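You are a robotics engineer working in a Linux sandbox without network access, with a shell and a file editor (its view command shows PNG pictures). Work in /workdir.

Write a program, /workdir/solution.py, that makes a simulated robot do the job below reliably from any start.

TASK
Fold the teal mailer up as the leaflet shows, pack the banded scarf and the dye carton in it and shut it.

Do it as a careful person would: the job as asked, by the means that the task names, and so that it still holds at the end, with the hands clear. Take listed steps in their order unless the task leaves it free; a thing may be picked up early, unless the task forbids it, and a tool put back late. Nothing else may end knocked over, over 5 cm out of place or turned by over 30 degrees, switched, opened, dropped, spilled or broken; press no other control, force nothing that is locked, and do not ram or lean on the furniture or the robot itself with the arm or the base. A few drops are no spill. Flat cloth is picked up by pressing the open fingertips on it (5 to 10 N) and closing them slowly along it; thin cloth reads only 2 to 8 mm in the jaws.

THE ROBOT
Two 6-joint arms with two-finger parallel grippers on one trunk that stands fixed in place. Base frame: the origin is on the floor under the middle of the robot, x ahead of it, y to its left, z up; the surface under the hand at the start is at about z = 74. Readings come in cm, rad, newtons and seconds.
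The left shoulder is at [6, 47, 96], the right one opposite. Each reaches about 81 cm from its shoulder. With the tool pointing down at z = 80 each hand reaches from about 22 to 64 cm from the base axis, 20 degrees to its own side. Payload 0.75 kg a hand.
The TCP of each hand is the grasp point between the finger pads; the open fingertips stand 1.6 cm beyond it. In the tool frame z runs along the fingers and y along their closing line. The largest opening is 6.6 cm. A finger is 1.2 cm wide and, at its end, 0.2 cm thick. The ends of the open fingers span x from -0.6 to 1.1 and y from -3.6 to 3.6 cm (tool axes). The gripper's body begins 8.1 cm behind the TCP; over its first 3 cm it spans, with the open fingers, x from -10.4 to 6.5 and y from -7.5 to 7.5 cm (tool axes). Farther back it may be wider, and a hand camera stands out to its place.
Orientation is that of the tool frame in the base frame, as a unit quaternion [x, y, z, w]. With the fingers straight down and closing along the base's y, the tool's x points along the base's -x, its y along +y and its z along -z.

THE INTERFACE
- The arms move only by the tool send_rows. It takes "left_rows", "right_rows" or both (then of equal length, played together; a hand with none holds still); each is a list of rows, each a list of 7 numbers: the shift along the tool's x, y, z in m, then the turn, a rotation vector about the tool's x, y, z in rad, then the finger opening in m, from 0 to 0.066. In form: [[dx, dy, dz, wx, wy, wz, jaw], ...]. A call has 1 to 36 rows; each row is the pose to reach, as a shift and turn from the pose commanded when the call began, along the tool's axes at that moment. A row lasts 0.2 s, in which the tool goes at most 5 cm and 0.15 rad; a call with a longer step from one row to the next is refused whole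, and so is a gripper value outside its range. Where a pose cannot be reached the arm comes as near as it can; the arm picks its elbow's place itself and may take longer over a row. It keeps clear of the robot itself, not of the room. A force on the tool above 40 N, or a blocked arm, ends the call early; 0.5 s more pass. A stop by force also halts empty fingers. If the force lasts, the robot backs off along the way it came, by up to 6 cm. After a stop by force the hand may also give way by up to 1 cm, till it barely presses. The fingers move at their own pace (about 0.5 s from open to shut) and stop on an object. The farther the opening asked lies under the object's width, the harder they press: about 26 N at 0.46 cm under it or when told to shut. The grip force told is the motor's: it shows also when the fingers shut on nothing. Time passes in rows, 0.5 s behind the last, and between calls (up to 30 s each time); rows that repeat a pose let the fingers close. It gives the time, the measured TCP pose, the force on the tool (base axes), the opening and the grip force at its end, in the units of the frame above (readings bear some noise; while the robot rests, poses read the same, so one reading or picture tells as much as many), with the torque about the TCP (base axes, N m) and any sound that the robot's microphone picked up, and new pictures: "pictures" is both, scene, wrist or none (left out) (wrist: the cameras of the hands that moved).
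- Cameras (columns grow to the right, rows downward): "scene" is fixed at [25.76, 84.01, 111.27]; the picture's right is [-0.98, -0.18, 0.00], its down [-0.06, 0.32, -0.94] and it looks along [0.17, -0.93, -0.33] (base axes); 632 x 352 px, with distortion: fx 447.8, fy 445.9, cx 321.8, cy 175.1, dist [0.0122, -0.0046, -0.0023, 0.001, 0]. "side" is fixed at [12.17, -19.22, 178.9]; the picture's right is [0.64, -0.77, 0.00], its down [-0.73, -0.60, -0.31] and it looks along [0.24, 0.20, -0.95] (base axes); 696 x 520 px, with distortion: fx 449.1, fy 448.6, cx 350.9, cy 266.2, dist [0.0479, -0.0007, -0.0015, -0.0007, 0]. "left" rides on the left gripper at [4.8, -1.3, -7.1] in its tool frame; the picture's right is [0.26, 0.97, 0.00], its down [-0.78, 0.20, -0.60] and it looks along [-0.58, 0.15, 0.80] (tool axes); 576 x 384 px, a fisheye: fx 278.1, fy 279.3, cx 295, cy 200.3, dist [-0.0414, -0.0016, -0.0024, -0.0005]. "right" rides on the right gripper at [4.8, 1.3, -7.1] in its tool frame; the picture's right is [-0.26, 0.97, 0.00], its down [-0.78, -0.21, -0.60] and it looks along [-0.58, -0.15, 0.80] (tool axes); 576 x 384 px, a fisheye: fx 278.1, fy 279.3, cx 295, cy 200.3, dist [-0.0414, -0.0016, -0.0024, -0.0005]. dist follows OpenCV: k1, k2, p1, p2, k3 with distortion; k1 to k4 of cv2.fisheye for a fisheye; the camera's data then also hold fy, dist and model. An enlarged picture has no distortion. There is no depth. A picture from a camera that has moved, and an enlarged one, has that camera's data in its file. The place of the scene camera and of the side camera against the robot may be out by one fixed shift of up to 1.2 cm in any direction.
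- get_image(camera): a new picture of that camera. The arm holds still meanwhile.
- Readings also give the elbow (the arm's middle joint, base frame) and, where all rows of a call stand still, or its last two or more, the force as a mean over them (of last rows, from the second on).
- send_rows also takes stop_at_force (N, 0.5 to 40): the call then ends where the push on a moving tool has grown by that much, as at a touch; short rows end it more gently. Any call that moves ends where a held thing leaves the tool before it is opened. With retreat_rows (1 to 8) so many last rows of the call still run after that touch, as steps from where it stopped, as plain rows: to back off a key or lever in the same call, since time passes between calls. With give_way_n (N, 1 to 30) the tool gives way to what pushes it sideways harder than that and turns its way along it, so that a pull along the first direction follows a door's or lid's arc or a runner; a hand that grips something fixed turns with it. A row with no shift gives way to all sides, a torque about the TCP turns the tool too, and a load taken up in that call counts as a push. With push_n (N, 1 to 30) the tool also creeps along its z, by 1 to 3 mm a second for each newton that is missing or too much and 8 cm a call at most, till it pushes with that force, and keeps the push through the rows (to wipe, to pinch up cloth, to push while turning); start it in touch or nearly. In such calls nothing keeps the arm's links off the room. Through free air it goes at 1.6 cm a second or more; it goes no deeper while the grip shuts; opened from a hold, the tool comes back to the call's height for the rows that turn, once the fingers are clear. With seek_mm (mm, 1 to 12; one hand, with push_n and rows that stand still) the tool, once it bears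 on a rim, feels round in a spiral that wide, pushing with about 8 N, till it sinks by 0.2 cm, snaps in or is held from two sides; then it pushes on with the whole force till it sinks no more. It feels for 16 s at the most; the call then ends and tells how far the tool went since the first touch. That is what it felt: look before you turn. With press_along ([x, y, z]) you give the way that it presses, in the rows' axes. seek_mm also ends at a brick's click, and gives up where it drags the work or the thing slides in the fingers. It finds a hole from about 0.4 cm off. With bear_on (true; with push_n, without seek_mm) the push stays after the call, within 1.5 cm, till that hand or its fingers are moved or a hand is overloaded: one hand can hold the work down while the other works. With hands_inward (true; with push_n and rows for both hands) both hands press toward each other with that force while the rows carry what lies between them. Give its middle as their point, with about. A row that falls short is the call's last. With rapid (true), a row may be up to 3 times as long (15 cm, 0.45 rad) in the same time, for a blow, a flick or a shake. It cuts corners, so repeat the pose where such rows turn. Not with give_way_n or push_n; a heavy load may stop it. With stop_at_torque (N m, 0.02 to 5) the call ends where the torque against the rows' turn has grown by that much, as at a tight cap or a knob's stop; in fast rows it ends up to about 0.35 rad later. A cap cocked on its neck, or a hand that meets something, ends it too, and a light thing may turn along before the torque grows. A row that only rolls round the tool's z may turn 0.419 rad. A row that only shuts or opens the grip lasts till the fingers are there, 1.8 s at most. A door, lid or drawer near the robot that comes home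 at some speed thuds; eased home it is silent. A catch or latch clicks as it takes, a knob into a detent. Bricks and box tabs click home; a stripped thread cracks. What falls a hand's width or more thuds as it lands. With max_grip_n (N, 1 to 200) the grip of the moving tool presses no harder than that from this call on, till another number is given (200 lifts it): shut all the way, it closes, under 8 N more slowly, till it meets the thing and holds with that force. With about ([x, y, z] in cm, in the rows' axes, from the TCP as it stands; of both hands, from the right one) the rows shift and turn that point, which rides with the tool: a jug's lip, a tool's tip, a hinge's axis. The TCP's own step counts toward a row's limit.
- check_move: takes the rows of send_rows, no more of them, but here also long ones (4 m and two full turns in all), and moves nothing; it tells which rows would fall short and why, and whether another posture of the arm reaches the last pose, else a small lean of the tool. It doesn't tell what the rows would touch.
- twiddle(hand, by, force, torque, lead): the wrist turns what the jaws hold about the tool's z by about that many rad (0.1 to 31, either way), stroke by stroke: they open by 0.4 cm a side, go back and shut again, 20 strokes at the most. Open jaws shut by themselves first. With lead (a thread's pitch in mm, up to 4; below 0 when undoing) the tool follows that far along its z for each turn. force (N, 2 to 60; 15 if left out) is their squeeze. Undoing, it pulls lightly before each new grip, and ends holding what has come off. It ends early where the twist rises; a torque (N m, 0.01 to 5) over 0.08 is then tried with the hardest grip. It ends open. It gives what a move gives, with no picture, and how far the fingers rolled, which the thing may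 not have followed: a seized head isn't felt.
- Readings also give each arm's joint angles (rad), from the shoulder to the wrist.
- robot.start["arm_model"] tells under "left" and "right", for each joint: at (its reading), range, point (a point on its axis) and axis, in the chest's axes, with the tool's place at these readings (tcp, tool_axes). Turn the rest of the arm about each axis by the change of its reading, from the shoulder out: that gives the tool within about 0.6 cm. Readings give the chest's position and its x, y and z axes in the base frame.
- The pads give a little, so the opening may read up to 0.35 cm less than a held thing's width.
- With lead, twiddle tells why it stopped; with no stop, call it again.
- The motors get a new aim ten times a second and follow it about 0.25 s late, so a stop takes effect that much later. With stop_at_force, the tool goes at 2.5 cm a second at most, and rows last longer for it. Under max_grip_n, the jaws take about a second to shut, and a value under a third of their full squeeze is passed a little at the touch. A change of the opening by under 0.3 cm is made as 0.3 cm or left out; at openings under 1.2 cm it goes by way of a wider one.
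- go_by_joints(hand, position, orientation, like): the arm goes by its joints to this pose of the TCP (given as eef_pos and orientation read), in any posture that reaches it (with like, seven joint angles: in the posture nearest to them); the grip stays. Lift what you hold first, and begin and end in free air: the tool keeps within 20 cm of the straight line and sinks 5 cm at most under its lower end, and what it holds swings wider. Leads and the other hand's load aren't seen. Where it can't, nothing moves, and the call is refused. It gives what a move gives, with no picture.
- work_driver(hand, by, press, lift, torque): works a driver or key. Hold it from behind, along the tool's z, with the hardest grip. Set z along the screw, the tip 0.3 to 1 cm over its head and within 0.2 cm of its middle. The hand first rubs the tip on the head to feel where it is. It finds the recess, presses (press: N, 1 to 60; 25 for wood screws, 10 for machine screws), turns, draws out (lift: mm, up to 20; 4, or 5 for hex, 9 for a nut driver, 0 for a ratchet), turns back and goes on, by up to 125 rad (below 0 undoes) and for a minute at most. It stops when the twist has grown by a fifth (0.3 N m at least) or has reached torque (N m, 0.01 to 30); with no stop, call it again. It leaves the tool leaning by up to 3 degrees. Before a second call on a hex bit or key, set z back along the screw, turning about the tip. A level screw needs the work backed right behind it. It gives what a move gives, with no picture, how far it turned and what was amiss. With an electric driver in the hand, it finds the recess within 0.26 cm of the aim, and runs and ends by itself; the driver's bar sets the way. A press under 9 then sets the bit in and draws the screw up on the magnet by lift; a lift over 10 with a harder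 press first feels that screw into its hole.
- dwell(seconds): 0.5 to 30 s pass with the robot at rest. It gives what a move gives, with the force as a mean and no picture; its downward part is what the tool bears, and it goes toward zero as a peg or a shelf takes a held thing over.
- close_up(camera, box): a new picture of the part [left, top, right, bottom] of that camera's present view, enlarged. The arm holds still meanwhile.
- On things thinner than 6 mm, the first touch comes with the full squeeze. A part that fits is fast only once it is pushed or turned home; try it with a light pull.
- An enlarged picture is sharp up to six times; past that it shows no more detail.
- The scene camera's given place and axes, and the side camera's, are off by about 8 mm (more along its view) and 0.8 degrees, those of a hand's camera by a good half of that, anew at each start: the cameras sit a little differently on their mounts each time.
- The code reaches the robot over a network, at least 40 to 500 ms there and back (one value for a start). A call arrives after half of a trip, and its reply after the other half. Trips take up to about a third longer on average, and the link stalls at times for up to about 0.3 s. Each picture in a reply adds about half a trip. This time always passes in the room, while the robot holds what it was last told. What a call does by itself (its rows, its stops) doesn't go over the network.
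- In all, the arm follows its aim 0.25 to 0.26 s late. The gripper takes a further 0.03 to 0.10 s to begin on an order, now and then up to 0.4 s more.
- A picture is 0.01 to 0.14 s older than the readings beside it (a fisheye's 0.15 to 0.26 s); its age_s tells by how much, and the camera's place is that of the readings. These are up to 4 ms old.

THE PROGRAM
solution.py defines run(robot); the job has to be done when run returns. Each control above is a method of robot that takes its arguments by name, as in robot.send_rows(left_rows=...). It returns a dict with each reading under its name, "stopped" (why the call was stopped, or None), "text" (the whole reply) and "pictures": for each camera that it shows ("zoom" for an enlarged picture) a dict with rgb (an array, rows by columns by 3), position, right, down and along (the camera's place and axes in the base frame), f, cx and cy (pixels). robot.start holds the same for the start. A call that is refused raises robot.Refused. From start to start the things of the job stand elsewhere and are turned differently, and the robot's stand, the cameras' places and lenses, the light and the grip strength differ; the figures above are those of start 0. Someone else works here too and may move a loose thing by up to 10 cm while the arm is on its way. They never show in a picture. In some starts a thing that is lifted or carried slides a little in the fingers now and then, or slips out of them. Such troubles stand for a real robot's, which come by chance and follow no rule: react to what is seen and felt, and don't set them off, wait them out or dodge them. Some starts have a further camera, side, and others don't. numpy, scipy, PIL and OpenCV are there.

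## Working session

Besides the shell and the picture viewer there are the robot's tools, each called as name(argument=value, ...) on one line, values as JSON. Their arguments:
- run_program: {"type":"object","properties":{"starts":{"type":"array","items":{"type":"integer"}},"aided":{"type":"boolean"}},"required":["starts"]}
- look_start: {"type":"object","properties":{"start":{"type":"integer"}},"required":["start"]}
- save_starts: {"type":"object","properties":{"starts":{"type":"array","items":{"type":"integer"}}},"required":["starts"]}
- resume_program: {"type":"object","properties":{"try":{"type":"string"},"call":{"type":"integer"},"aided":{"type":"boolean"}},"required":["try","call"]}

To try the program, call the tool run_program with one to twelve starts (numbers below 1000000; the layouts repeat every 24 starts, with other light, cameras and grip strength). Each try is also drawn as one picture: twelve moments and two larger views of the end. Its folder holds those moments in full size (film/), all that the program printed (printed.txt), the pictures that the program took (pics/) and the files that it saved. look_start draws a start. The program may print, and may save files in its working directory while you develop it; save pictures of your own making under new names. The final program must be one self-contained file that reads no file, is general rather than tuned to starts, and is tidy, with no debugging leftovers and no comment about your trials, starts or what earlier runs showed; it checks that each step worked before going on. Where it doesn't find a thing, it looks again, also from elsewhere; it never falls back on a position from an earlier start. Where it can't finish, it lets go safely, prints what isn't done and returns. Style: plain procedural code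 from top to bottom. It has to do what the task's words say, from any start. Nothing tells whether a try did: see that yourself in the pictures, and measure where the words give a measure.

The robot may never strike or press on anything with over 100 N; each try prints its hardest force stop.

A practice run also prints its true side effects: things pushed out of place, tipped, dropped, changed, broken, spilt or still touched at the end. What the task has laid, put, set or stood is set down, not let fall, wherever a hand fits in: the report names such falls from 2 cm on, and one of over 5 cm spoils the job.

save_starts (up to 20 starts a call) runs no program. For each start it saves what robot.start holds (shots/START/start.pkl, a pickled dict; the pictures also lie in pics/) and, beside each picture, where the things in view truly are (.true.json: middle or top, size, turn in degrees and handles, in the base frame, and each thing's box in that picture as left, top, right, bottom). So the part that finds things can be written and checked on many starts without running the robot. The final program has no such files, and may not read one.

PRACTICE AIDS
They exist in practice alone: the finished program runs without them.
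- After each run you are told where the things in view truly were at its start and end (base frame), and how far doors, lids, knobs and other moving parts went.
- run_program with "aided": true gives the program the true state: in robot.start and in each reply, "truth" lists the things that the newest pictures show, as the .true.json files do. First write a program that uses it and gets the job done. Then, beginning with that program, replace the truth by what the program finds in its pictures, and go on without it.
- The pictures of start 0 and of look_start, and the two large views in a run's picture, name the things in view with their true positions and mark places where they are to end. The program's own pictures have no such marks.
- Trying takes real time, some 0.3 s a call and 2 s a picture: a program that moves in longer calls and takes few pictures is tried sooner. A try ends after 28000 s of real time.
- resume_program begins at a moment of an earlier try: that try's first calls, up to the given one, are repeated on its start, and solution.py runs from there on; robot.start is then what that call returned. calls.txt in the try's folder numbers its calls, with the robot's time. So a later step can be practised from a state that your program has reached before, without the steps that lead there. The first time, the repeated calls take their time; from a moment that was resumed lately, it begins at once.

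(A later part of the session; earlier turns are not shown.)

run_program(starts=[7], aided=true)

```text
start 7: the program ran to its end; ended at 86 s after 51 calls; force stops 0; side effects: order box right inner is still touched; picture: runs/023_start7/film.png
truly, at the start (base frame, cm): teal mailer middle [35.8, 9.8, 74.1], turned -86.0 degrees; banded scarf middle [40.0, -25.9, 75.8], turned 88.0 degrees; teal mailer inside top [36.2, 9.9, 74.3], turned -86.0 degrees; dye carton middle [49.9, -26.9, 75.8], turned 79.0 degrees; teal mailer left outer wall middle [34.9, 22.3, 74.1], turned to -0.0 degrees (shut 90.0, open 0.0); teal mailer left back ear middle [43.6, 21.9, 74.1], turned to 0.0 degrees (shut 90.0, open 0.0); teal mailer back wall middle [44.6, 10.5, 74.1], turned to -0.0 degrees (shut 90.0, open 0.0); teal mailer left wall top middle [34.6, 25.8, 74.1], turned to 0.0 degrees (shut 90.0, open 0.0); teal mailer left front ear middle [26.3, 20.6, 74.1], turned to -0.0 degrees (shut 90.0, open 0.0); teal mailer front wall middle [27.1, 9.2, 74.1], turned to 0.0 degrees (shut 90.0, open 0.0); teal mailer left inner wall middle [34.4, 29.2, 74.1], turned to 0.0 degrees (shut 90.0, open 0.0); teal mailer left lid wing middle [52.5, 21.6, 74.1], turned to 0.0 degrees (shut 90.0, open 0.0); teal mailer lid middle [53.2, 11.1, 74.1], turned to -0.0 degrees (shut 90.0, open 0.0); goods board middle [45.0, -26.4, 74.4], turned 84.0 degrees; teal mailer right back ear middle [45.3, -1.0, 74.1], turned to 0.0 degrees (shut 90.0, open 0.0); teal mailer right outer wall middle [36.7, -2.6, 74.1], turned to -0.0 degrees (shut 90.0, open 0.0)
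truly, at the end (base frame, cm): teal mailer middle [34.4, 10.0, 74.2], turned -81.0 degrees; banded scarf middle [40.0, -25.9, 75.8], turned 88.0 degrees; teal mailer inside top [34.8, 10.0, 74.3], turned -81.0 degrees; dye carton middle [49.9, -26.9, 75.8], turned 79.0 degrees; teal mailer right inner wall middle [37.4, -9.2, 74.1], turned to 0.9 degrees (shut 90.0, open 0.0); teal mailer right wall top middle [36.9, -5.8, 74.1], turned to -0.8 degrees (shut 90.0, open 0.0); teal mailer right outer wall middle [36.3, -2.4, 74.2], turned to -0.0 degrees (shut 90.0, open 0.0); teal mailer left lid wing middle [44.8, 22.2, 84.0], turned to 6.0 degrees (shut 90.0, open 0.0); teal mailer left back ear middle [39.8, 22.5, 76.6], turned to -0.0 degrees (shut 90.0, open 0.0); teal mailer right back ear middle [43.4, -0.2, 76.6], turned to 0.0 degrees (shut 90.0, open 0.0); teal mailer right front ear middle [27.6, -2.7, 74.2], turned to 0.5 degrees (shut 90.0, open 0.0); teal mailer left inner wall middle [31.4, 29.1, 74.2], turned to 0.0 degrees (shut 90.0, open 0.0); teal mailer left wall top middle [31.9, 25.8, 74.2], turned to 0.0 degrees (shut 90.0, open 0.0); teal mailer left outer wall middle [32.4, 22.3, 74.2], turned to 0.0 degrees (shut 90.0, open 0.0); teal mailer right lid wing middle [48.3, 1.5, 83.8], turned to -1.1 degrees (shut 90.0, open 0.0); teal mailer lid middle [46.6, 11.9, 83.8], turned to -1.0 degrees (shut 90.0, open 0.0)
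truly, parts that move: teal mailer left outer wall turns from 90 (shut) to 0 (open) degrees: -0 at the start, -0 to -0 on the way, 0 at the end; teal mailer left back ear turns from 90 (shut) to 0 (open) degrees: 0 at the start, 0 to 0 on the way, -0 at the end; teal mailer back wall turns from 90 (shut) to 0 (open) degrees: -0 at the start, -0 to 105.9 on the way, 55.6 at the end; teal mailer left wall top turns from 90 (shut) to 0 (open) degrees: 0 at the start, 0 to 0 on the way, 0 at the end; teal mailer left front ear turns from 90 (shut) to 0 (open) degrees: -0 at the start, -0 to -0 on the way, 0 at the end; teal mailer front wall turns from 90 (shut) to 0 (open) degrees: 0 at the start, 0 to 0.1 on the way, 0.1 at the end; teal mailer left inner wall turns from 90 (shut) to 0 (open) degrees: 0 at the start, 0 to 0 on the way, 0 at the end; teal mailer left lid wing turns from 90 (shut) to 0 (open) degrees: 0 at the start, 0 to 18.9 on the way, 6 at the end
.  -2.  -5.   0.   2.  -4.   1.   5.   4.  -0.]
right 258 pred err [ 0.04 -0.02 -0.06] track err [-0.15 -0.   -0.03] lead [ -3. -46. -16.  -3.  -3.  -3.   3.  -4.   1.   5.   5.   3.]
{'left': array([-1.36,  0.05, -0.46,  2.76,  1.52, -6.55]), 'right': array([ 1.22,  0.21, -0.16, -2.51, -1.02,  2.47])}
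STATE cal clock 27.1
[34] above r:tip [ 5.37 -2.35  1.  ] F [ 7.56 -6.18  5.4 ] g 6.6  | M [0.  0.  0.1] yaw -0 tilt 0  
[35] hold r:tip [ 5.32 -2.25  0.63] F [-0.65  0.65 23.5 ] g 6.6  | M [0.  0.  0.1] yaw -0 tilt 0  
[35] held gf 0.1 l:tip [-14.01  18.01   5.01] F [-4.46 -8.59  1.4 ] g 6.6  | M [0.  0.  0.1] yaw -0 tilt 0  
[39] above l:tip [-14.38  18.16   0.62] F [1.43 3.21 3.6 ] g 6.01  | M [0.  0.  0.1] yaw 0 tilt 0  
[40] down l:tip [-14.4   18.14   0.06] F [-0.08  1.71 16.5 ] g 5.95  | M [0.  0.  0.1] yaw 0 tilt 0  
[42] bite gf 3.4 l:tip [-14.01  18.16   0.06] F [-15.67 -14.84  14.4 ] g 6.11  | M [0.  0.  0.1] yaw 0 tilt 0  
[44] 30 gf 3.6 l:tip [-13.53  18.32   1.89] F [-8.12 -0.03 -6.2 ] g 6.11 llw=19 | M [0.01 0.1  0.1 ] yaw 0 tilt 0  
[45] rel gf 0.0 l:tip [-14.18  18.12   2.6 ] F [ 8.34 14.55 -4.9 ] g 6.01 llw=3 | M [0.01 0.1  0.1 ] yaw 0 tilt 0  
STATE a clock 45.4
[52] root gf 0.0 l:tip [-9.15 17.83  0.2 ] F [-5.69 -9.63  4.4 ] g 6.6 bw=5 llw=16 lid=1 | M [0.  0.  0.1] yaw 0 tilt 0  
[54] 10 gf 0.0 l:tip [-7.65 17.01  1.46] F [  2.23  11.87 -10.4 ] g 6.6 bw=8 llw=18 lid=3 | M [0.  0.  0.1] yaw 0 tilt 0  
[57] 45 gf 0.1 l:tip [-7.32 12.35  5.83] F [ 3.56 13.59 -9.6 ] g 6.6 bw=41 llw=6 lid=5 | M [-0.11 -0.09  0.2 ] yaw 0 tilt 0  
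[60] 100 gf 0.1 l:tip [-7.13  5.82  6.2 ] F [ 0.86 10.87 -6.2 ] g 6.6 bw=93 llw=6 lid=1 | M [-0.11 -0.09  0.1 ] yaw 0 tilt 0  
[64] back gf 0.0 l:tip [-7.02  9.42  4.28] F [-2.66 -7.93  6.  ] g 6.6 bw=50 llw=6 | M [-0.11 -0.09  0.1 ] yaw 0 tilt 0  
[69] above r:tip [19.26 -0.03  0.8 ] F [ 1.23 -1.    5.  ] g 6.6 bw=48 llw=6 | M [ 0.08 -0.21  0.1 ] yaw 1 tilt 0  
[71] hold r:tip [19.17  0.07  0.48] F [ 3.54 -0.97 27.5 ] g 6.6 bw=48 llw=6 | M [-0.02 -0.2   0.2 ] yaw 1 tilt 0  
[75] 147 gf 0.4 l:tip [-7.12  3.2   4.53] F [-2.33 13.01  0.5 ] g 6.6 bw=106 llw=10 lid=-6 riw=1 rwt=-1 | M [-0.19 -1.19  0.2 ] yaw 4 tilt 0  
[83] back gf 0.1 l:tip [-7.05  8.75  5.53] F [-1.56 -6.1   6.2 ] g 6.6 bw=56 llw=6 lid=-1 riw=1 rwt=-1 | M [-0.2  -1.39  0.2 ] yaw 5 tilt 0  
[86] out gf 0.0 l:tip [-17.06   8.87   6.72] F [ 2.07  7.47 -9.1 ] g 6.6 llw=6 lid=-1 riw=1 rlw=-1 rwt=-1 | M [-0.2  -1.39  0.2 ] yaw 5 tilt 0  
STATE end clock 85.5
```

```bash
cd /workdir && ls runs/023_start7/pics | grep png | tr '\n' ' '; cat > mos.py <<'EOF'
import sys,cv2,numpy as np,glob
# usage: mos.py cols scale crop(x0,y0,x1,y1|-) files...
cols=int(sys.argv[1]); sc=float(sys.argv[2]); crop=sys.argv[3]; F=[f for a in sys.argv[4:] for f in sorted(glob.glob(a))]
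ims=[]
for f in F:
    im=cv2.imread(f)
    if crop!='-': x0,y0,x1,y1=map(int,crop.split(',')); im=im[y0:y1,x0:x1]
    im=cv2.resize(im,None,fx=sc,fy=sc,interpolation=cv2.INTER_AREA if sc<1 else cv2.INTER_CUBIC); cv2.putText(im,f.split('/')[-1][:-4],(2,12),0,0.45,(0,255,255),1); ims.append(im)
H=max(i.shape[0] for i in ims); Wd=max(i.shape[1] for i in ims)
ims=[cv2.copyMakeBorder(i,0,H-i.shape[0],0,Wd-i.shape[1],0) for i in ims]; ims+=[ims[0]*0]*(-len(ims)%cols)
cv2.imwrite('/workdir/pics/t.png',np.vstack([np.hstack(ims[k:k+cols]) for k in range(0,len(ims),cols)]))
EOF
python3 mos.py 3 1.5 150,0,450,260 'runs/023_start7/pics/0[3-9]*scene.png'
```

```text
000_left.png 000_right.png 000_scene.png 000_side.png 003_left.png 003_right.png 005_left.png 005_right.png 006_left.png 006_right.png 008_left.png 008_right.png 009_left.png 009_right.png 011_left.png 011_right.png 012_left.png 012_right.png 019_right.png 027_left.png 029_left.png 034_left.png 036_scene.png 039_scene.png 042_scene.png 045_scene.png 054_scene.png 058_scene.png 060_left.png 061_scene.png 
```

View /workdir/pics/t.png

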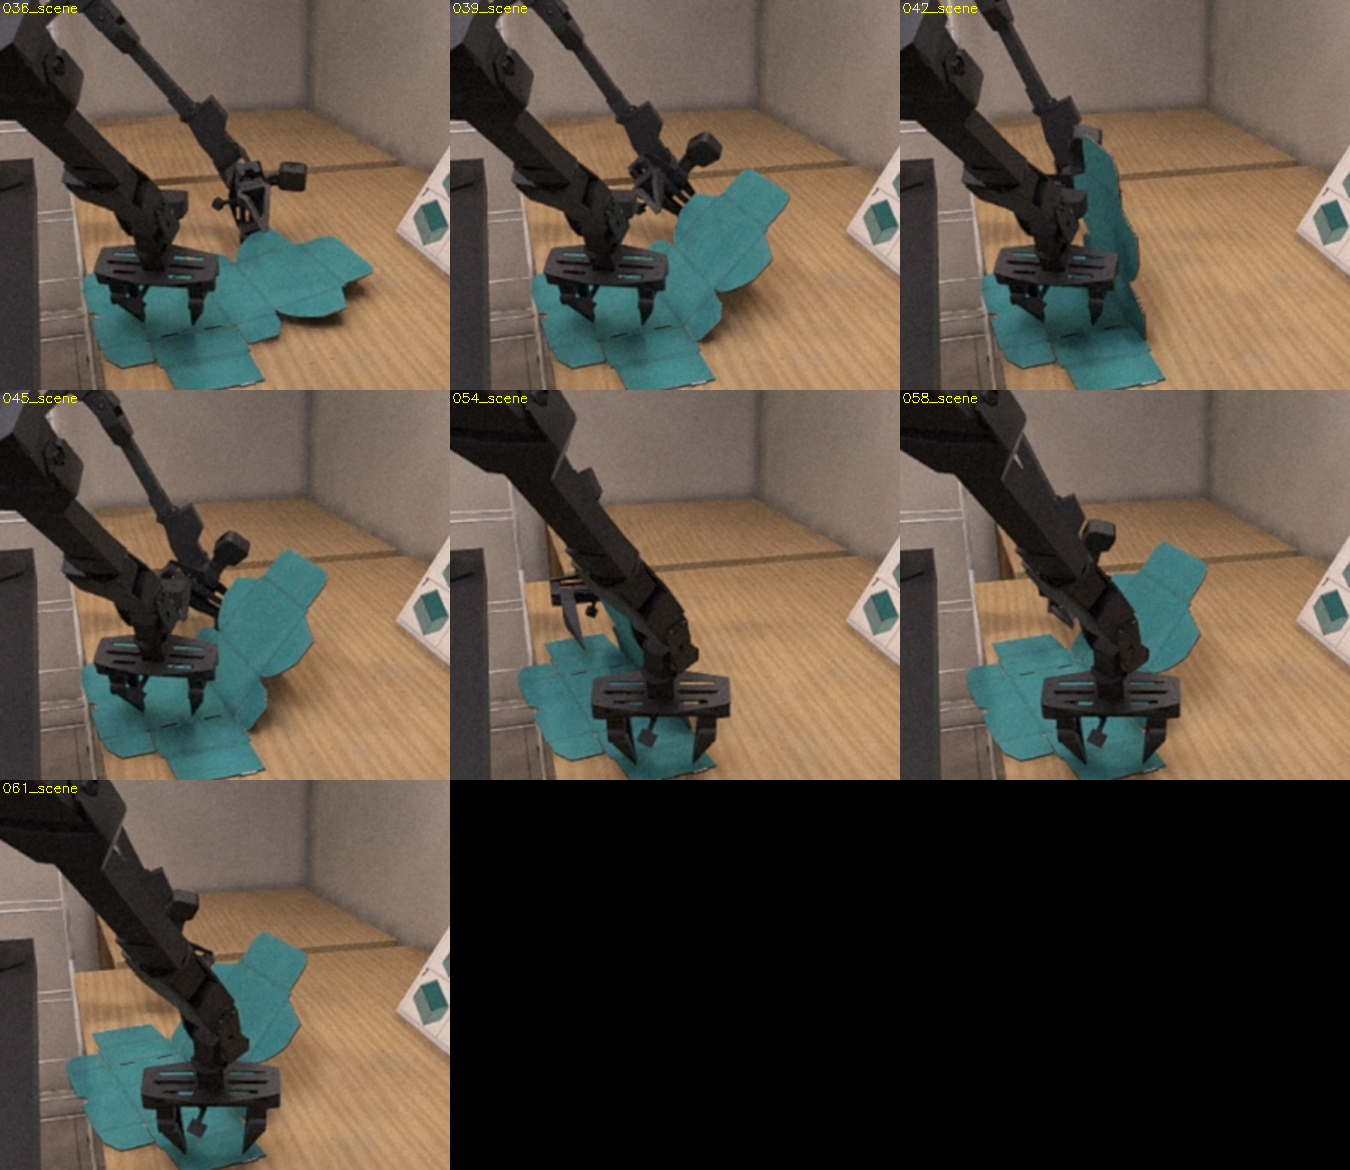

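```bash
cd /workdir && ls && ls src exp runs && cat build.sh && wc -l src/* && cat src/a_head.py src/b_arm.py
```

```text
an1.py
an2.py
an3.py
an4.py
an5.py
an6.py
an7.py
an8.py
an9.py
build.sh
cal20.pkl
chk.py
d1.py
d2.py
dry.py
exp
fing.py
geo0.py
kin.py
last.sh
lib0.py
map0.py
model.py
mos.py
outl.py
pics
poses.pkl
rect0.py
runs
shots
solution.py
src
start0
summ.py
exp:
e1.py
e10.py
e11.py
e12.py
e13.py
e14.py
e2.py
e3.py
e4.py
e5.py
e6.py
e7.py
e8.py
e9.py

runs:
003_start0
004_start17
005_start20
006_start7
007_start7
008_start7
009_start7
010_start7
011_start7
012_start7
013_start7
014_start7
015_start7
016_start7
017_start7
018_start7
019_start7
020_start7
021_start7
022_start7
023_start7

src:
a_head.py
b_arm.py
c_model.py
d_cal.py
x_dev.py
#!/bin/bash
# usage: build.sh exp.py
cd /workdir; cat src/[a-w]_*.py src/x_dev.py $1 > solution.py; python3 -c "import ast;ast.parse(open('solution.py').read())"
   74 src/a_head.py
  132 src/b_arm.py
   93 src/c_model.py
   98 src/d_cal.py
  117 src/x_dev.py
  514 total
"""Folds a roll-end tuck-top mailer, packs a scarf and a dye carton in it and shuts it. Lengths are in cm."""
from types import SimpleNamespace

import cv2
import numpy as np
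from scipy.ndimage import map_coordinates
from scipy.spatial.transform import Rotation

HANDS = ("left", "right")
SIDE = {"left": -1, "right": 1}
TABLE = 74.0
UP = np.array([0.0, 0.0, 1.0])
OPEN = 6.6

W = SimpleNamespace(robot=None, arm={}, pose=None, angle={}, reply=None)


# ---------------------------------------------------------------- geometry

def unit(v):
    v = np.asarray(v, float)
    return v / np.linalg.norm(v)


def turn(v):
    """Rotation matrix of a rotation vector."""
    a = np.sqrt(v[0] * v[0] + v[1] * v[1] + v[2] * v[2])
    if a < 1e-12:
        return np.eye(3)
    k = np.array([[0, -v[2], v[1]], [v[2], 0, -v[0]], [-v[1], v[0], 0]]) / a
    return np.eye(3) + np.sin(a) * k + (1 - np.cos(a)) * k @ k


def turn_of(matrix):
    return Rotation.from_matrix(matrix).as_rotvec()


def about(axis, degrees):
    return turn(unit(axis) * np.radians(degrees))


def project(cam, points):
    d = (np.asarray(points) - cam["position"]) @ cam["R"]
    x, y, z = d[..., 0], d[..., 1], d[..., 2]
    k = cam.get("dist", np.zeros(5))
    if cam.get("model") == "fisheye":
        r = np.hypot(x, y) + 1e-9
        t = np.arctan2(r, z)
        t2 = np.minimum(t, 1.6) ** 2
        s = t * (1 + t2 * (k[0] + t2 * (k[1] + t2 * (k[2] + t2 * k[3])))) / r
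        u, v = x * s, y * s
    else:
        z = np.maximum(z, 1e-3)
        x, y = x / z, y / z
        r2 = np.minimum(x * x + y * y, 2)
        s = 1 + r2 * (k[0] + r2 * (k[1] + r2 * k[4]))
        u = x * s + 2 * k[2] * x * y + k[3] * (r2 + 2 * x * x)
        v = y * s + k[2] * (r2 + 2 * y * y) + 2 * k[3] * x * y
    return np.stack([cam["cx"] + cam["f"] * u, cam["cy"] + cam.get("fy", cam["f"]) * v], -1)


def camera_of(picture):
    u, _, vt = np.linalg.svd(np.array([picture["right"], picture["down"], picture["along"]], float).T)
    return dict(picture, R=u @ vt, position=np.array(picture["position"], float))


def nudged(cam, d):
    return dict(cam, position=cam["position"] + d[:3], R=turn(d[3:]) @ cam["R"])


def sample(image, uv):
    return map_coordinates(image, [uv[..., 1], uv[..., 0]], order=1, mode="nearest")


# ---------------------------------------------------------------- the arms

JOINTS = [0, 1, 3, 4, 5, 6]
STIFFNESS = np.array([120.0, 115.0, 170.0, 30.0, 60.0, 8.0])
LEAD = np.array([[-3, -45, -12, -1, -4, -4], [3, -5, 3, 5, 4, 4]]) / 1000


class Stuck(Exception):
    """The job cannot go on."""


def make_arm(start, hand):
    model = start["arm_model"][hand]
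    chest = np.array(start["chest position"], float).round(1)
    axes = np.array(model["axis"])[JOINTS]
    return SimpleNamespace(
        q0=np.array(model["at"])[JOINTS], point=np.array(model["point"])[JOINTS] + chest,
        axis=axes / np.linalg.norm(axes, axis=1)[:, None], range=np.array(model["range"])[JOINTS],
        tcp=np.array(model["tcp"]) + chest, tool=Rotation.from_matrix(np.array(model["tool_axes"]).T).as_matrix(),
        q=np.array(start[hand + "_joint angles"])[JOINTS], offset=np.zeros(6), lead=LEAD.copy(), way=np.full(6, 0.5),
        force=np.zeros(3), lost=False, jaw=start[hand + "_grip_width"], mount=None, goal=None,
        command=(np.array(start[hand + "_eef_pos"]), Rotation.from_quat(start[hand + "_orientation"]).as_matrix()))


def forward(arm, q):
    """TCP position, tool axes, Jacobian and joint places at the joint angles q."""
    rot, shift, axes, points = np.eye(3), np.zeros(3), [], []
    for i in range(6):
        axes.append(rot @ arm.axis[i])
        points.append(rot @ arm.point[i] + shift)
        step = turn(arm.axis[i] * (q[i] - arm.q0[i]))
        shift = shift + rot @ (arm.point[i] - step @ arm.point[i])
        rot = rot @ step
    p, axes, points = rot @ arm.tcp + shift, np.array(axes), np.array(points)
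    return p, rot @ arm.tool, np.vstack([np.cross(axes, p - points).T, axes.T]), points


def inverse(arm, p, rot, q):
    q = np.array(q, float)
    for _ in range(60):
        p1, r1, jac, _ = forward(arm, q)
        miss = np.r_[p - p1, turn_of(rot @ r1.T) * 20]
        if np.linalg.norm(miss) < 2e-3:
            break
        jac[3:] *= 20
        d = np.linalg.solve(jac.T @ jac + 0.05 * np.eye(6), jac.T @ miss)
        q = np.clip(q + d * min(1, 0.3 / np.abs(d).max()), arm.range[:, 0] + 0.03, arm.range[:, 1] - 0.03)
    return q, np.linalg.norm(miss)


def tool_pose(hand):
    arm = W.arm[hand]
    return forward(arm, arm.q + arm.offset)[:2]


def take_readings(reply):
    W.reply = reply
    for hand, arm in W.arm.items():
        arm.q = np.array(reply[hand + "_joint angles"])[JOINTS]


def densify(arm, path, speed, spin):
    """Rows of (position, axes, jaw, force) from the arm's last goal through the path's poses."""
    rows, (p0, r0), jaw0, f0 = [], arm.goal, arm.jaw, arm.force
    for p, rot, jaw, f in path:
        w = turn_of(rot @ r0.T)
        n = int(np.ceil(max(1, np.linalg.norm(p - p0) / speed, np.linalg.norm(w) / spin, np.linalg.norm(f - f0) / 3)))
        rows += [(p0 + (p - p0) * t, turn(w * t) @ r0, jaw0 + (jaw - jaw0) * t, f0 + (f - f0) * t)
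                 for t in np.arange(1, n + 1) / n]
        p0, r0, jaw0, f0 = p, rot, jaw, f
    return rows


def joint_loads(jac):
    """How hard the arm's weight bears on each joint, against a middling reach."""
    return np.array([1, (25 + abs(jac[2, 1])) / 75, (15 + abs(jac[2, 2])) / 45, 1, 1, 1])


def motor_aim(arm, q, way, force):
    """The pose to command so that the soft joints, which trail by sag and friction, stand at q and exert the force."""
    jac = forward(arm, q)[2]
    lead = (arm.lead[0] * (1 - way) + arm.lead[1] * way) * joint_loads(jac)
    return forward(arm, q - arm.offset + lead + jac[:3].T @ force / 100 / STIFFNESS)[:2]


def motor_rows(arm, rows):
    """For each row to send: the pose to command, the jaw, and the goal, force, joints and joint ways it stands for."""
    last, way = inverse(arm, *arm.goal, arm.q + arm.offset)[0], arm.way
    out, (p0, r0) = [], arm.command
    for p, rot, jaw, force in rows:
        q, miss = inverse(arm, p, rot, last)
        if miss > 0.3:
            raise Stuck("a pose is out of the arm's reach")
        last, way = q, np.clip(way + (q - last) / 0.004, 0, 1)
        p1, r1 = motor_aim(arm, q, way, force)
        w = turn_of(r1 @ r0.T)
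        n = int(np.ceil(max(1, np.linalg.norm(p1 - p0) / 4.9, np.linalg.norm(w) / 0.147)))
        out += [((p0 + (p1 - p0) * t, turn(w * t) @ r0), jaw, (p, rot), force, q, way) for t in np.arange(1, n + 1) / n]
        p0, r0 = p1, r1
    return out


def play(paths, speed=3.0, spin=0.11, hold=0, free=False, pictures=None, **options):
    """Moves the hands along paths of true poses. In free air the miss at the end refines the motor model."""
    plans = {hand: motor_rows(W.arm[hand], densify(W.arm[hand], path, speed, spin)) for hand, path in paths.items()}
    count = max(len(rows) for rows in plans.values()) + hold
    for first in range(0, count, 36):
        call = dict(options, pictures=pictures) if pictures and first + 36 >= count else dict(options)
        for hand, rows in plans.items():
            arm = W.arm[hand]
            part = [rows[min(k, len(rows) - 1)] for k in range(first, min(first + 36, count))]
            p0, r0 = arm.command
            call[hand + "_rows"] = [[*(r0.T @ (p - p0) / 100).tolist(), *turn_of(r0.T @ rot).tolist(), jaw / 100]
                                    for (p, rot), jaw, *_ in part]
            arm.command, arm.jaw, arm.goal, arm.force, _, arm.way = part[-1]
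        take_readings(W.robot.send_rows(**call))
        if W.reply["stopped"]:
            for hand, arm in W.arm.items():
                arm.goal, arm.force, arm.way, arm.lost = tool_pose(hand), np.zeros(3), np.full(6, 0.5), True
                arm.command = motor_aim(arm, arm.q + arm.offset, arm.way, arm.force)
            return W.reply
    for hand, rows in plans.items() if free else ():
        arm, q = W.arm[hand], rows[-1][4]
        if arm.lost:
            arm.command, arm.lost = motor_aim(arm, arm.q + arm.offset, arm.way, arm.force), False
            continue
        miss = np.clip(q - arm.q - arm.offset, -0.02, 0.02) / joint_loads(forward(arm, q)[2])
        moved = np.abs(q - rows[max(0, len(rows) - 4)][4]) > 0.004
        arm.lead += 0.4 * miss * moved * [arm.way == 0, arm.way == 1]
    return W.reply
```

```bash
cd /workdir && cat src/c_model.py src/d_cal.py
```

```text
# ---------------------------------------------------------------- the mailer
# Its frame: origin in the middle of the bottom, x to the right side wall, y to the lid.

HALF = 0.15


def mirrored(half):
    return half + [(-x, y) for x, y in half[::-1]]


def make_panels():
    """name: (parent, point on the crease, direction of the crease, outline in the flat blank)"""
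    ear = [(9.0, 5.97), (13.76, 5.97), (14.17, 6.4), (14.17, 10.09), (11.68, 11.49), (9.0, 11.66)]
    notch = [(0.0, -10.8), (0.55, -10.94), (0.95, -11.33), (1.1, -11.86)]
    corner = [(7.7, 26.28), (7.55, 27.05), (7.09, 27.78), (6.33, 28.29), (5.62, 28.44)]
    wing = [(8.22, 12.23), (9.02, 12.32), (9.9, 12.68), (10.76, 13.27), (11.76, 14.26), (12.65, 15.39),
            (13.52, 16.78), (13.52, 20.25), (8.22, 22.13)]
    panels = {
        "base": (None, None, None, mirrored([(9.33, -5.65), (9.33, 5.65)])),
        "front": ("base", (0, -5.65), (-1, 0), mirrored(notch + [(9.0, -11.86), (9.0, -5.65)])[:-1]),
        "back": ("base", (0, 5.65), (1, 0), mirrored([(9.0, 5.65), (9.0, 11.96)])),
        "lid": ("back", (0, 11.96), (1, 0), mirrored([(8.22, 11.96), (8.22, 22.86)])),
        "tuck": ("lid", (0, 22.86), (1, 0), mirrored([(7.7, 22.86)] + corner))}
    for hand, s in SIDE.items():
        for name, parent, x, outline in (
                ("outer", "base", 9.33, [(9.33, -5.75), (15.63, -5.75), (15.63, 5.75), (9.33, 5.75)]),
                ("top", hand + " outer", 15.63, [(15.63, -5.33), (16.3, -5.32), (16.3, 5.32), (15.63, 5.33)]),
                ("inner", hand + " top", 16.3, [(16.3, -5.32), (22.3, -5.03), (22.3, 5.03), (16.3, 5.32)]),
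                ("front ear", "front", 9.0, [(x, -y) for x, y in ear[::-1]]),
                ("back ear", "back", 9.0, ear),
                ("wing", "lid", 8.22, wing)):
            panels[hand + " " + name] = (parent, (s * x, 0), (0, -s), [(s * a, b) for a, b in outline][::s])
    return panels


PANELS = make_panels()
SLOTS = [[(x - 0.25, y - 1.2), (x - 0.25, y + 1.2), (x + 0.25, y + 1.2), (x + 0.25, y - 1.2)]
         for x in (-8.65, 8.65) for y in (-2.96, 2.96)]


def mailer_axes(pose=None):
    return about(UP, np.degrees((W.pose if pose is None else pose)[2]))


def in_world(points, pose=None):
    """Base-frame place of points given in the mailer's frame, with z from the table."""
    pose = W.pose if pose is None else pose
    return np.asarray(points, float) @ mailer_axes(pose).T + [pose[0], pose[1], TABLE]


def in_mailer(points):
    return (np.asarray(points, float) - [W.pose[0], W.pose[1], TABLE]) @ mailer_axes()


def panel_frames(angle):
    """For each panel, the turn and shift that take it from the flat blank to its place at these crease angles."""
    frames = {}
    for name, (parent, point, direction, _) in PANELS.items():
        rot, shift = frames.get(parent, (np.eye(3), np.zeros(3)))
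        if parent and angle.get(name, 0):
            step, pivot = about([*direction, 0], angle[name]), np.array([*point, HALF])
            rot, shift = rot @ step, shift + rot @ (pivot - step @ pivot)
        frames[name] = rot, shift
    return frames


def on_panel(name, point, angle):
    rot, shift = panel_frames(angle)[name]
    return rot @ point + shift


def flat_outline():
    """Points on the cut edges of the flat blank's upper face, and the outward normals there."""
    outlines = [np.array(p[3], np.float32) for p in PANELS.values()]
    points, normals = [], []
    for i, outline in enumerate(outlines + [np.array(s) for s in SLOTS]):
        for a, b in zip(outline, np.roll(outline, -1, 0)):
            length = np.linalg.norm(b - a)
            normal = np.array([b[1] - a[1], a[0] - b[0]]) / length
            for s in np.arange(0.2, length - 0.19, 0.25) if length > 0.6 else []:
                q = a + (b - a) * s / length
                on_tab = abs(q[0]) > 22.2 and 1.6 < abs(q[1]) < 4.3
                beside = tuple(map(float, q + 0.08 * normal))
                joined = i < len(outlines) and any(cv2.pointPolygonTest(o, beside, False) >= 0 for o in outlines)
                if not on_tab and not joined:
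                    points.append([*q, 2 * HALF])
                    normals.append([*normal, 0])
    return np.array(points), np.array(normals)


FLAT_POINTS, FLAT_NORMALS = flat_outline()


# ---------------------------------------------------------------- seeing the fingers and the flat blank

def finger_corners(jaw, s):
    """Corners of the last 3.2 cm of a finger in the tool frame: four at its end, four behind."""
    y = jaw / 2
    return np.array([(0.87, y, 1.6), (0.87, y + 0.21, 1.6), (-0.11, y + 0.21, 1.6), (-0.11, y, 1.6),
                     (1.52, y + 0.31, -1.6), (1.52, y + 1.57, -1.6), (-1.25, y + 1.57, -1.6),
                     (-1.25, y + 0.31, -1.6)]) * [1, s, 1]


def finger_silhouette(jaw, eye):
    """Points on the fingers' outline as seen from eye, with the edge's direction and the way out of the finger."""
    faces = [(0, 1, 2, 3), (0, 1, 5, 4), (1, 2, 6, 5), (2, 3, 7, 6), (3, 0, 4, 7)]
    found = []
    for s in (1, -1):
        c = finger_corners(jaw, s)
        facing = []
        for f in faces:
            n = np.cross(c[f[2]] - c[f[0]], c[f[3]] - c[f[1]])
            facing.append(n @ (c[f[0]] - c.mean(0)) * (n @ (eye - c[f[0]])) > 0)
        for i in range(5):
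            for j in range(i):
                ends = c[sorted(set(faces[i]) & set(faces[j]))]
                if len(ends) == 2 and facing[i] != facing[j] and np.linalg.norm(ends[1] - ends[0]) > 0.5:
                    along = unit(ends[1] - ends[0])
                    found += [(p, along, unit(p - c.mean(0)))
                              for p in np.linspace(ends[0] + 0.15 * along, ends[1] - 0.15 * along, 12)]
    return [np.array(a) for a in zip(*found)]


def edge_normals(cam, points, along, outward):
    uv = project(cam, points)
    n = (project(cam, points + 0.02 * along) - uv)[:, ::-1] * [1, -1]
    n /= np.linalg.norm(n, axis=1)[:, None] + 1e-9
    return uv, n * np.sign(np.sum(n * (project(cam, points + 0.02 * outward) - uv), 1))[:, None]


def find_drop(image, uv, normal, reach, ratio):
    """Where, within reach pixels along each normal, the image falls most steeply to under ratio of its value."""
    steps = np.arange(-reach - 3, reach + 3.1, 0.5)
    profile = sample(image, uv[:, None] + steps[None, :, None] * normal[:, None])
    fall = profile[:, :-4] - profile[:, 4:]
    score = fall[:, 4:-4] * (profile[:, 10:-2] < ratio * profile[:, :-12]) / (1 + (steps[6:-6] / reach) ** 2)
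    k, i = score.argmax(1) + 4, np.arange(len(uv))
    a, b, c = fall[i, k - 1], fall[i, k], fall[i, k + 1]
    shift = steps[k + 2] + np.clip(0.25 * (a - c) / np.minimum(a - 2 * b + c, -1e-3), -0.5, 0.5)
    return uv + shift[:, None] * normal, score.max(1)


def align_camera(cam, points, seen, normal, weight, scale, stiffness, home=None):
    """Moves the camera so that the points fall on the edges seen. Gives it, the misses and the information matrix."""
    for _ in range(3):
        miss = np.sum((project(cam, points) - seen) * normal, 1)
        jac = np.array([np.sum((project(nudged(cam, d), points) - seen) * normal, 1) - miss
                        for d in np.eye(6) * 1e-4]).T / 1e-4
        w = weight / (1 + (miss / scale) ** 2)
        info = jac.T @ (jac * w[:, None])
        away = np.r_[cam["position"] - home["position"], turn_of(cam["R"] @ home["R"].T)] if home else np.zeros(6)
        cam = nudged(cam, -np.linalg.solve(info + np.diag(stiffness), jac.T @ (w * miss) + stiffness * away))
    return cam, miss, info


def fit_mount(reply, hand):
    """The hand camera's true place in the tool frame, from the fingers in its picture."""
    home = camera_of(reply["pictures"][hand])
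    rot = Rotation.from_quat(reply[hand + "_orientation"]).as_matrix()
    home.update(position=rot.T @ (home["position"] - reply[hand + "_eef_pos"]), R=rot.T @ home["R"])
    bright = cv2.GaussianBlur(home["rgb"][..., 1].astype(np.float32), (0, 0), 0.6)
    cam = home
    for reach in (30, 25, 15, 8, 4, 3, 2):
        points, along, outward = finger_silhouette(reply[hand + "_grip_width"], cam["position"])
        uv, normal = edge_normals(cam, points, along, outward)
        seen, score = find_drop(bright, uv, -normal, reach, 0.65)
        cam, miss, _ = align_camera(cam, points, seen, normal, score > 12, reach / 4,
                                    np.array([0.25, 0.25, 0.25, 1e4, 1e4, 1e4]), home)
    return cam["position"], cam["R"], np.mean((np.abs(miss) < 0.8) & (score > 12))


def hand_camera(hand, picture):
    p, rot = tool_pose(hand)
    place, axes = W.arm[hand].mount
    return dict(picture, position=p + rot @ place, R=rot @ axes)


def fit_flat(cam, pose, reaches=(30, 20, 12, 8, 5, 3, 3)):
    """The camera's true place against the flat blank, how many edge points agree, and the information matrix."""
    rgb = cv2.GaussianBlur(cam["rgb"].astype(np.float32), (0, 0), 0.7)
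    teal, bright = np.clip(rgb[..., 1] - rgb[..., 0], 0, None), rgb.max(2)
    points, outward = in_world(FLAT_POINTS, pose), FLAT_NORMALS @ mailer_axes(pose).T
    for reach in reaches:
        uv, normal = edge_normals(cam, points, np.cross(UP, outward), outward)
        seen, score = find_drop(teal, uv, normal, reach, 0.45)
        good = ((score > 10) & (seen > 3).all(1) & (seen < np.array(teal.shape[::-1]) - 4).all(1)
                & (sample(bright, seen + 7 * normal) > 60))
        cam, miss, info = align_camera(cam, points, seen, normal, good, reach / 5, np.array([5, 5, 5, 500, 500, 500.0]))
    return cam, int((good & (np.abs(miss) < 1)).sum()), info
```

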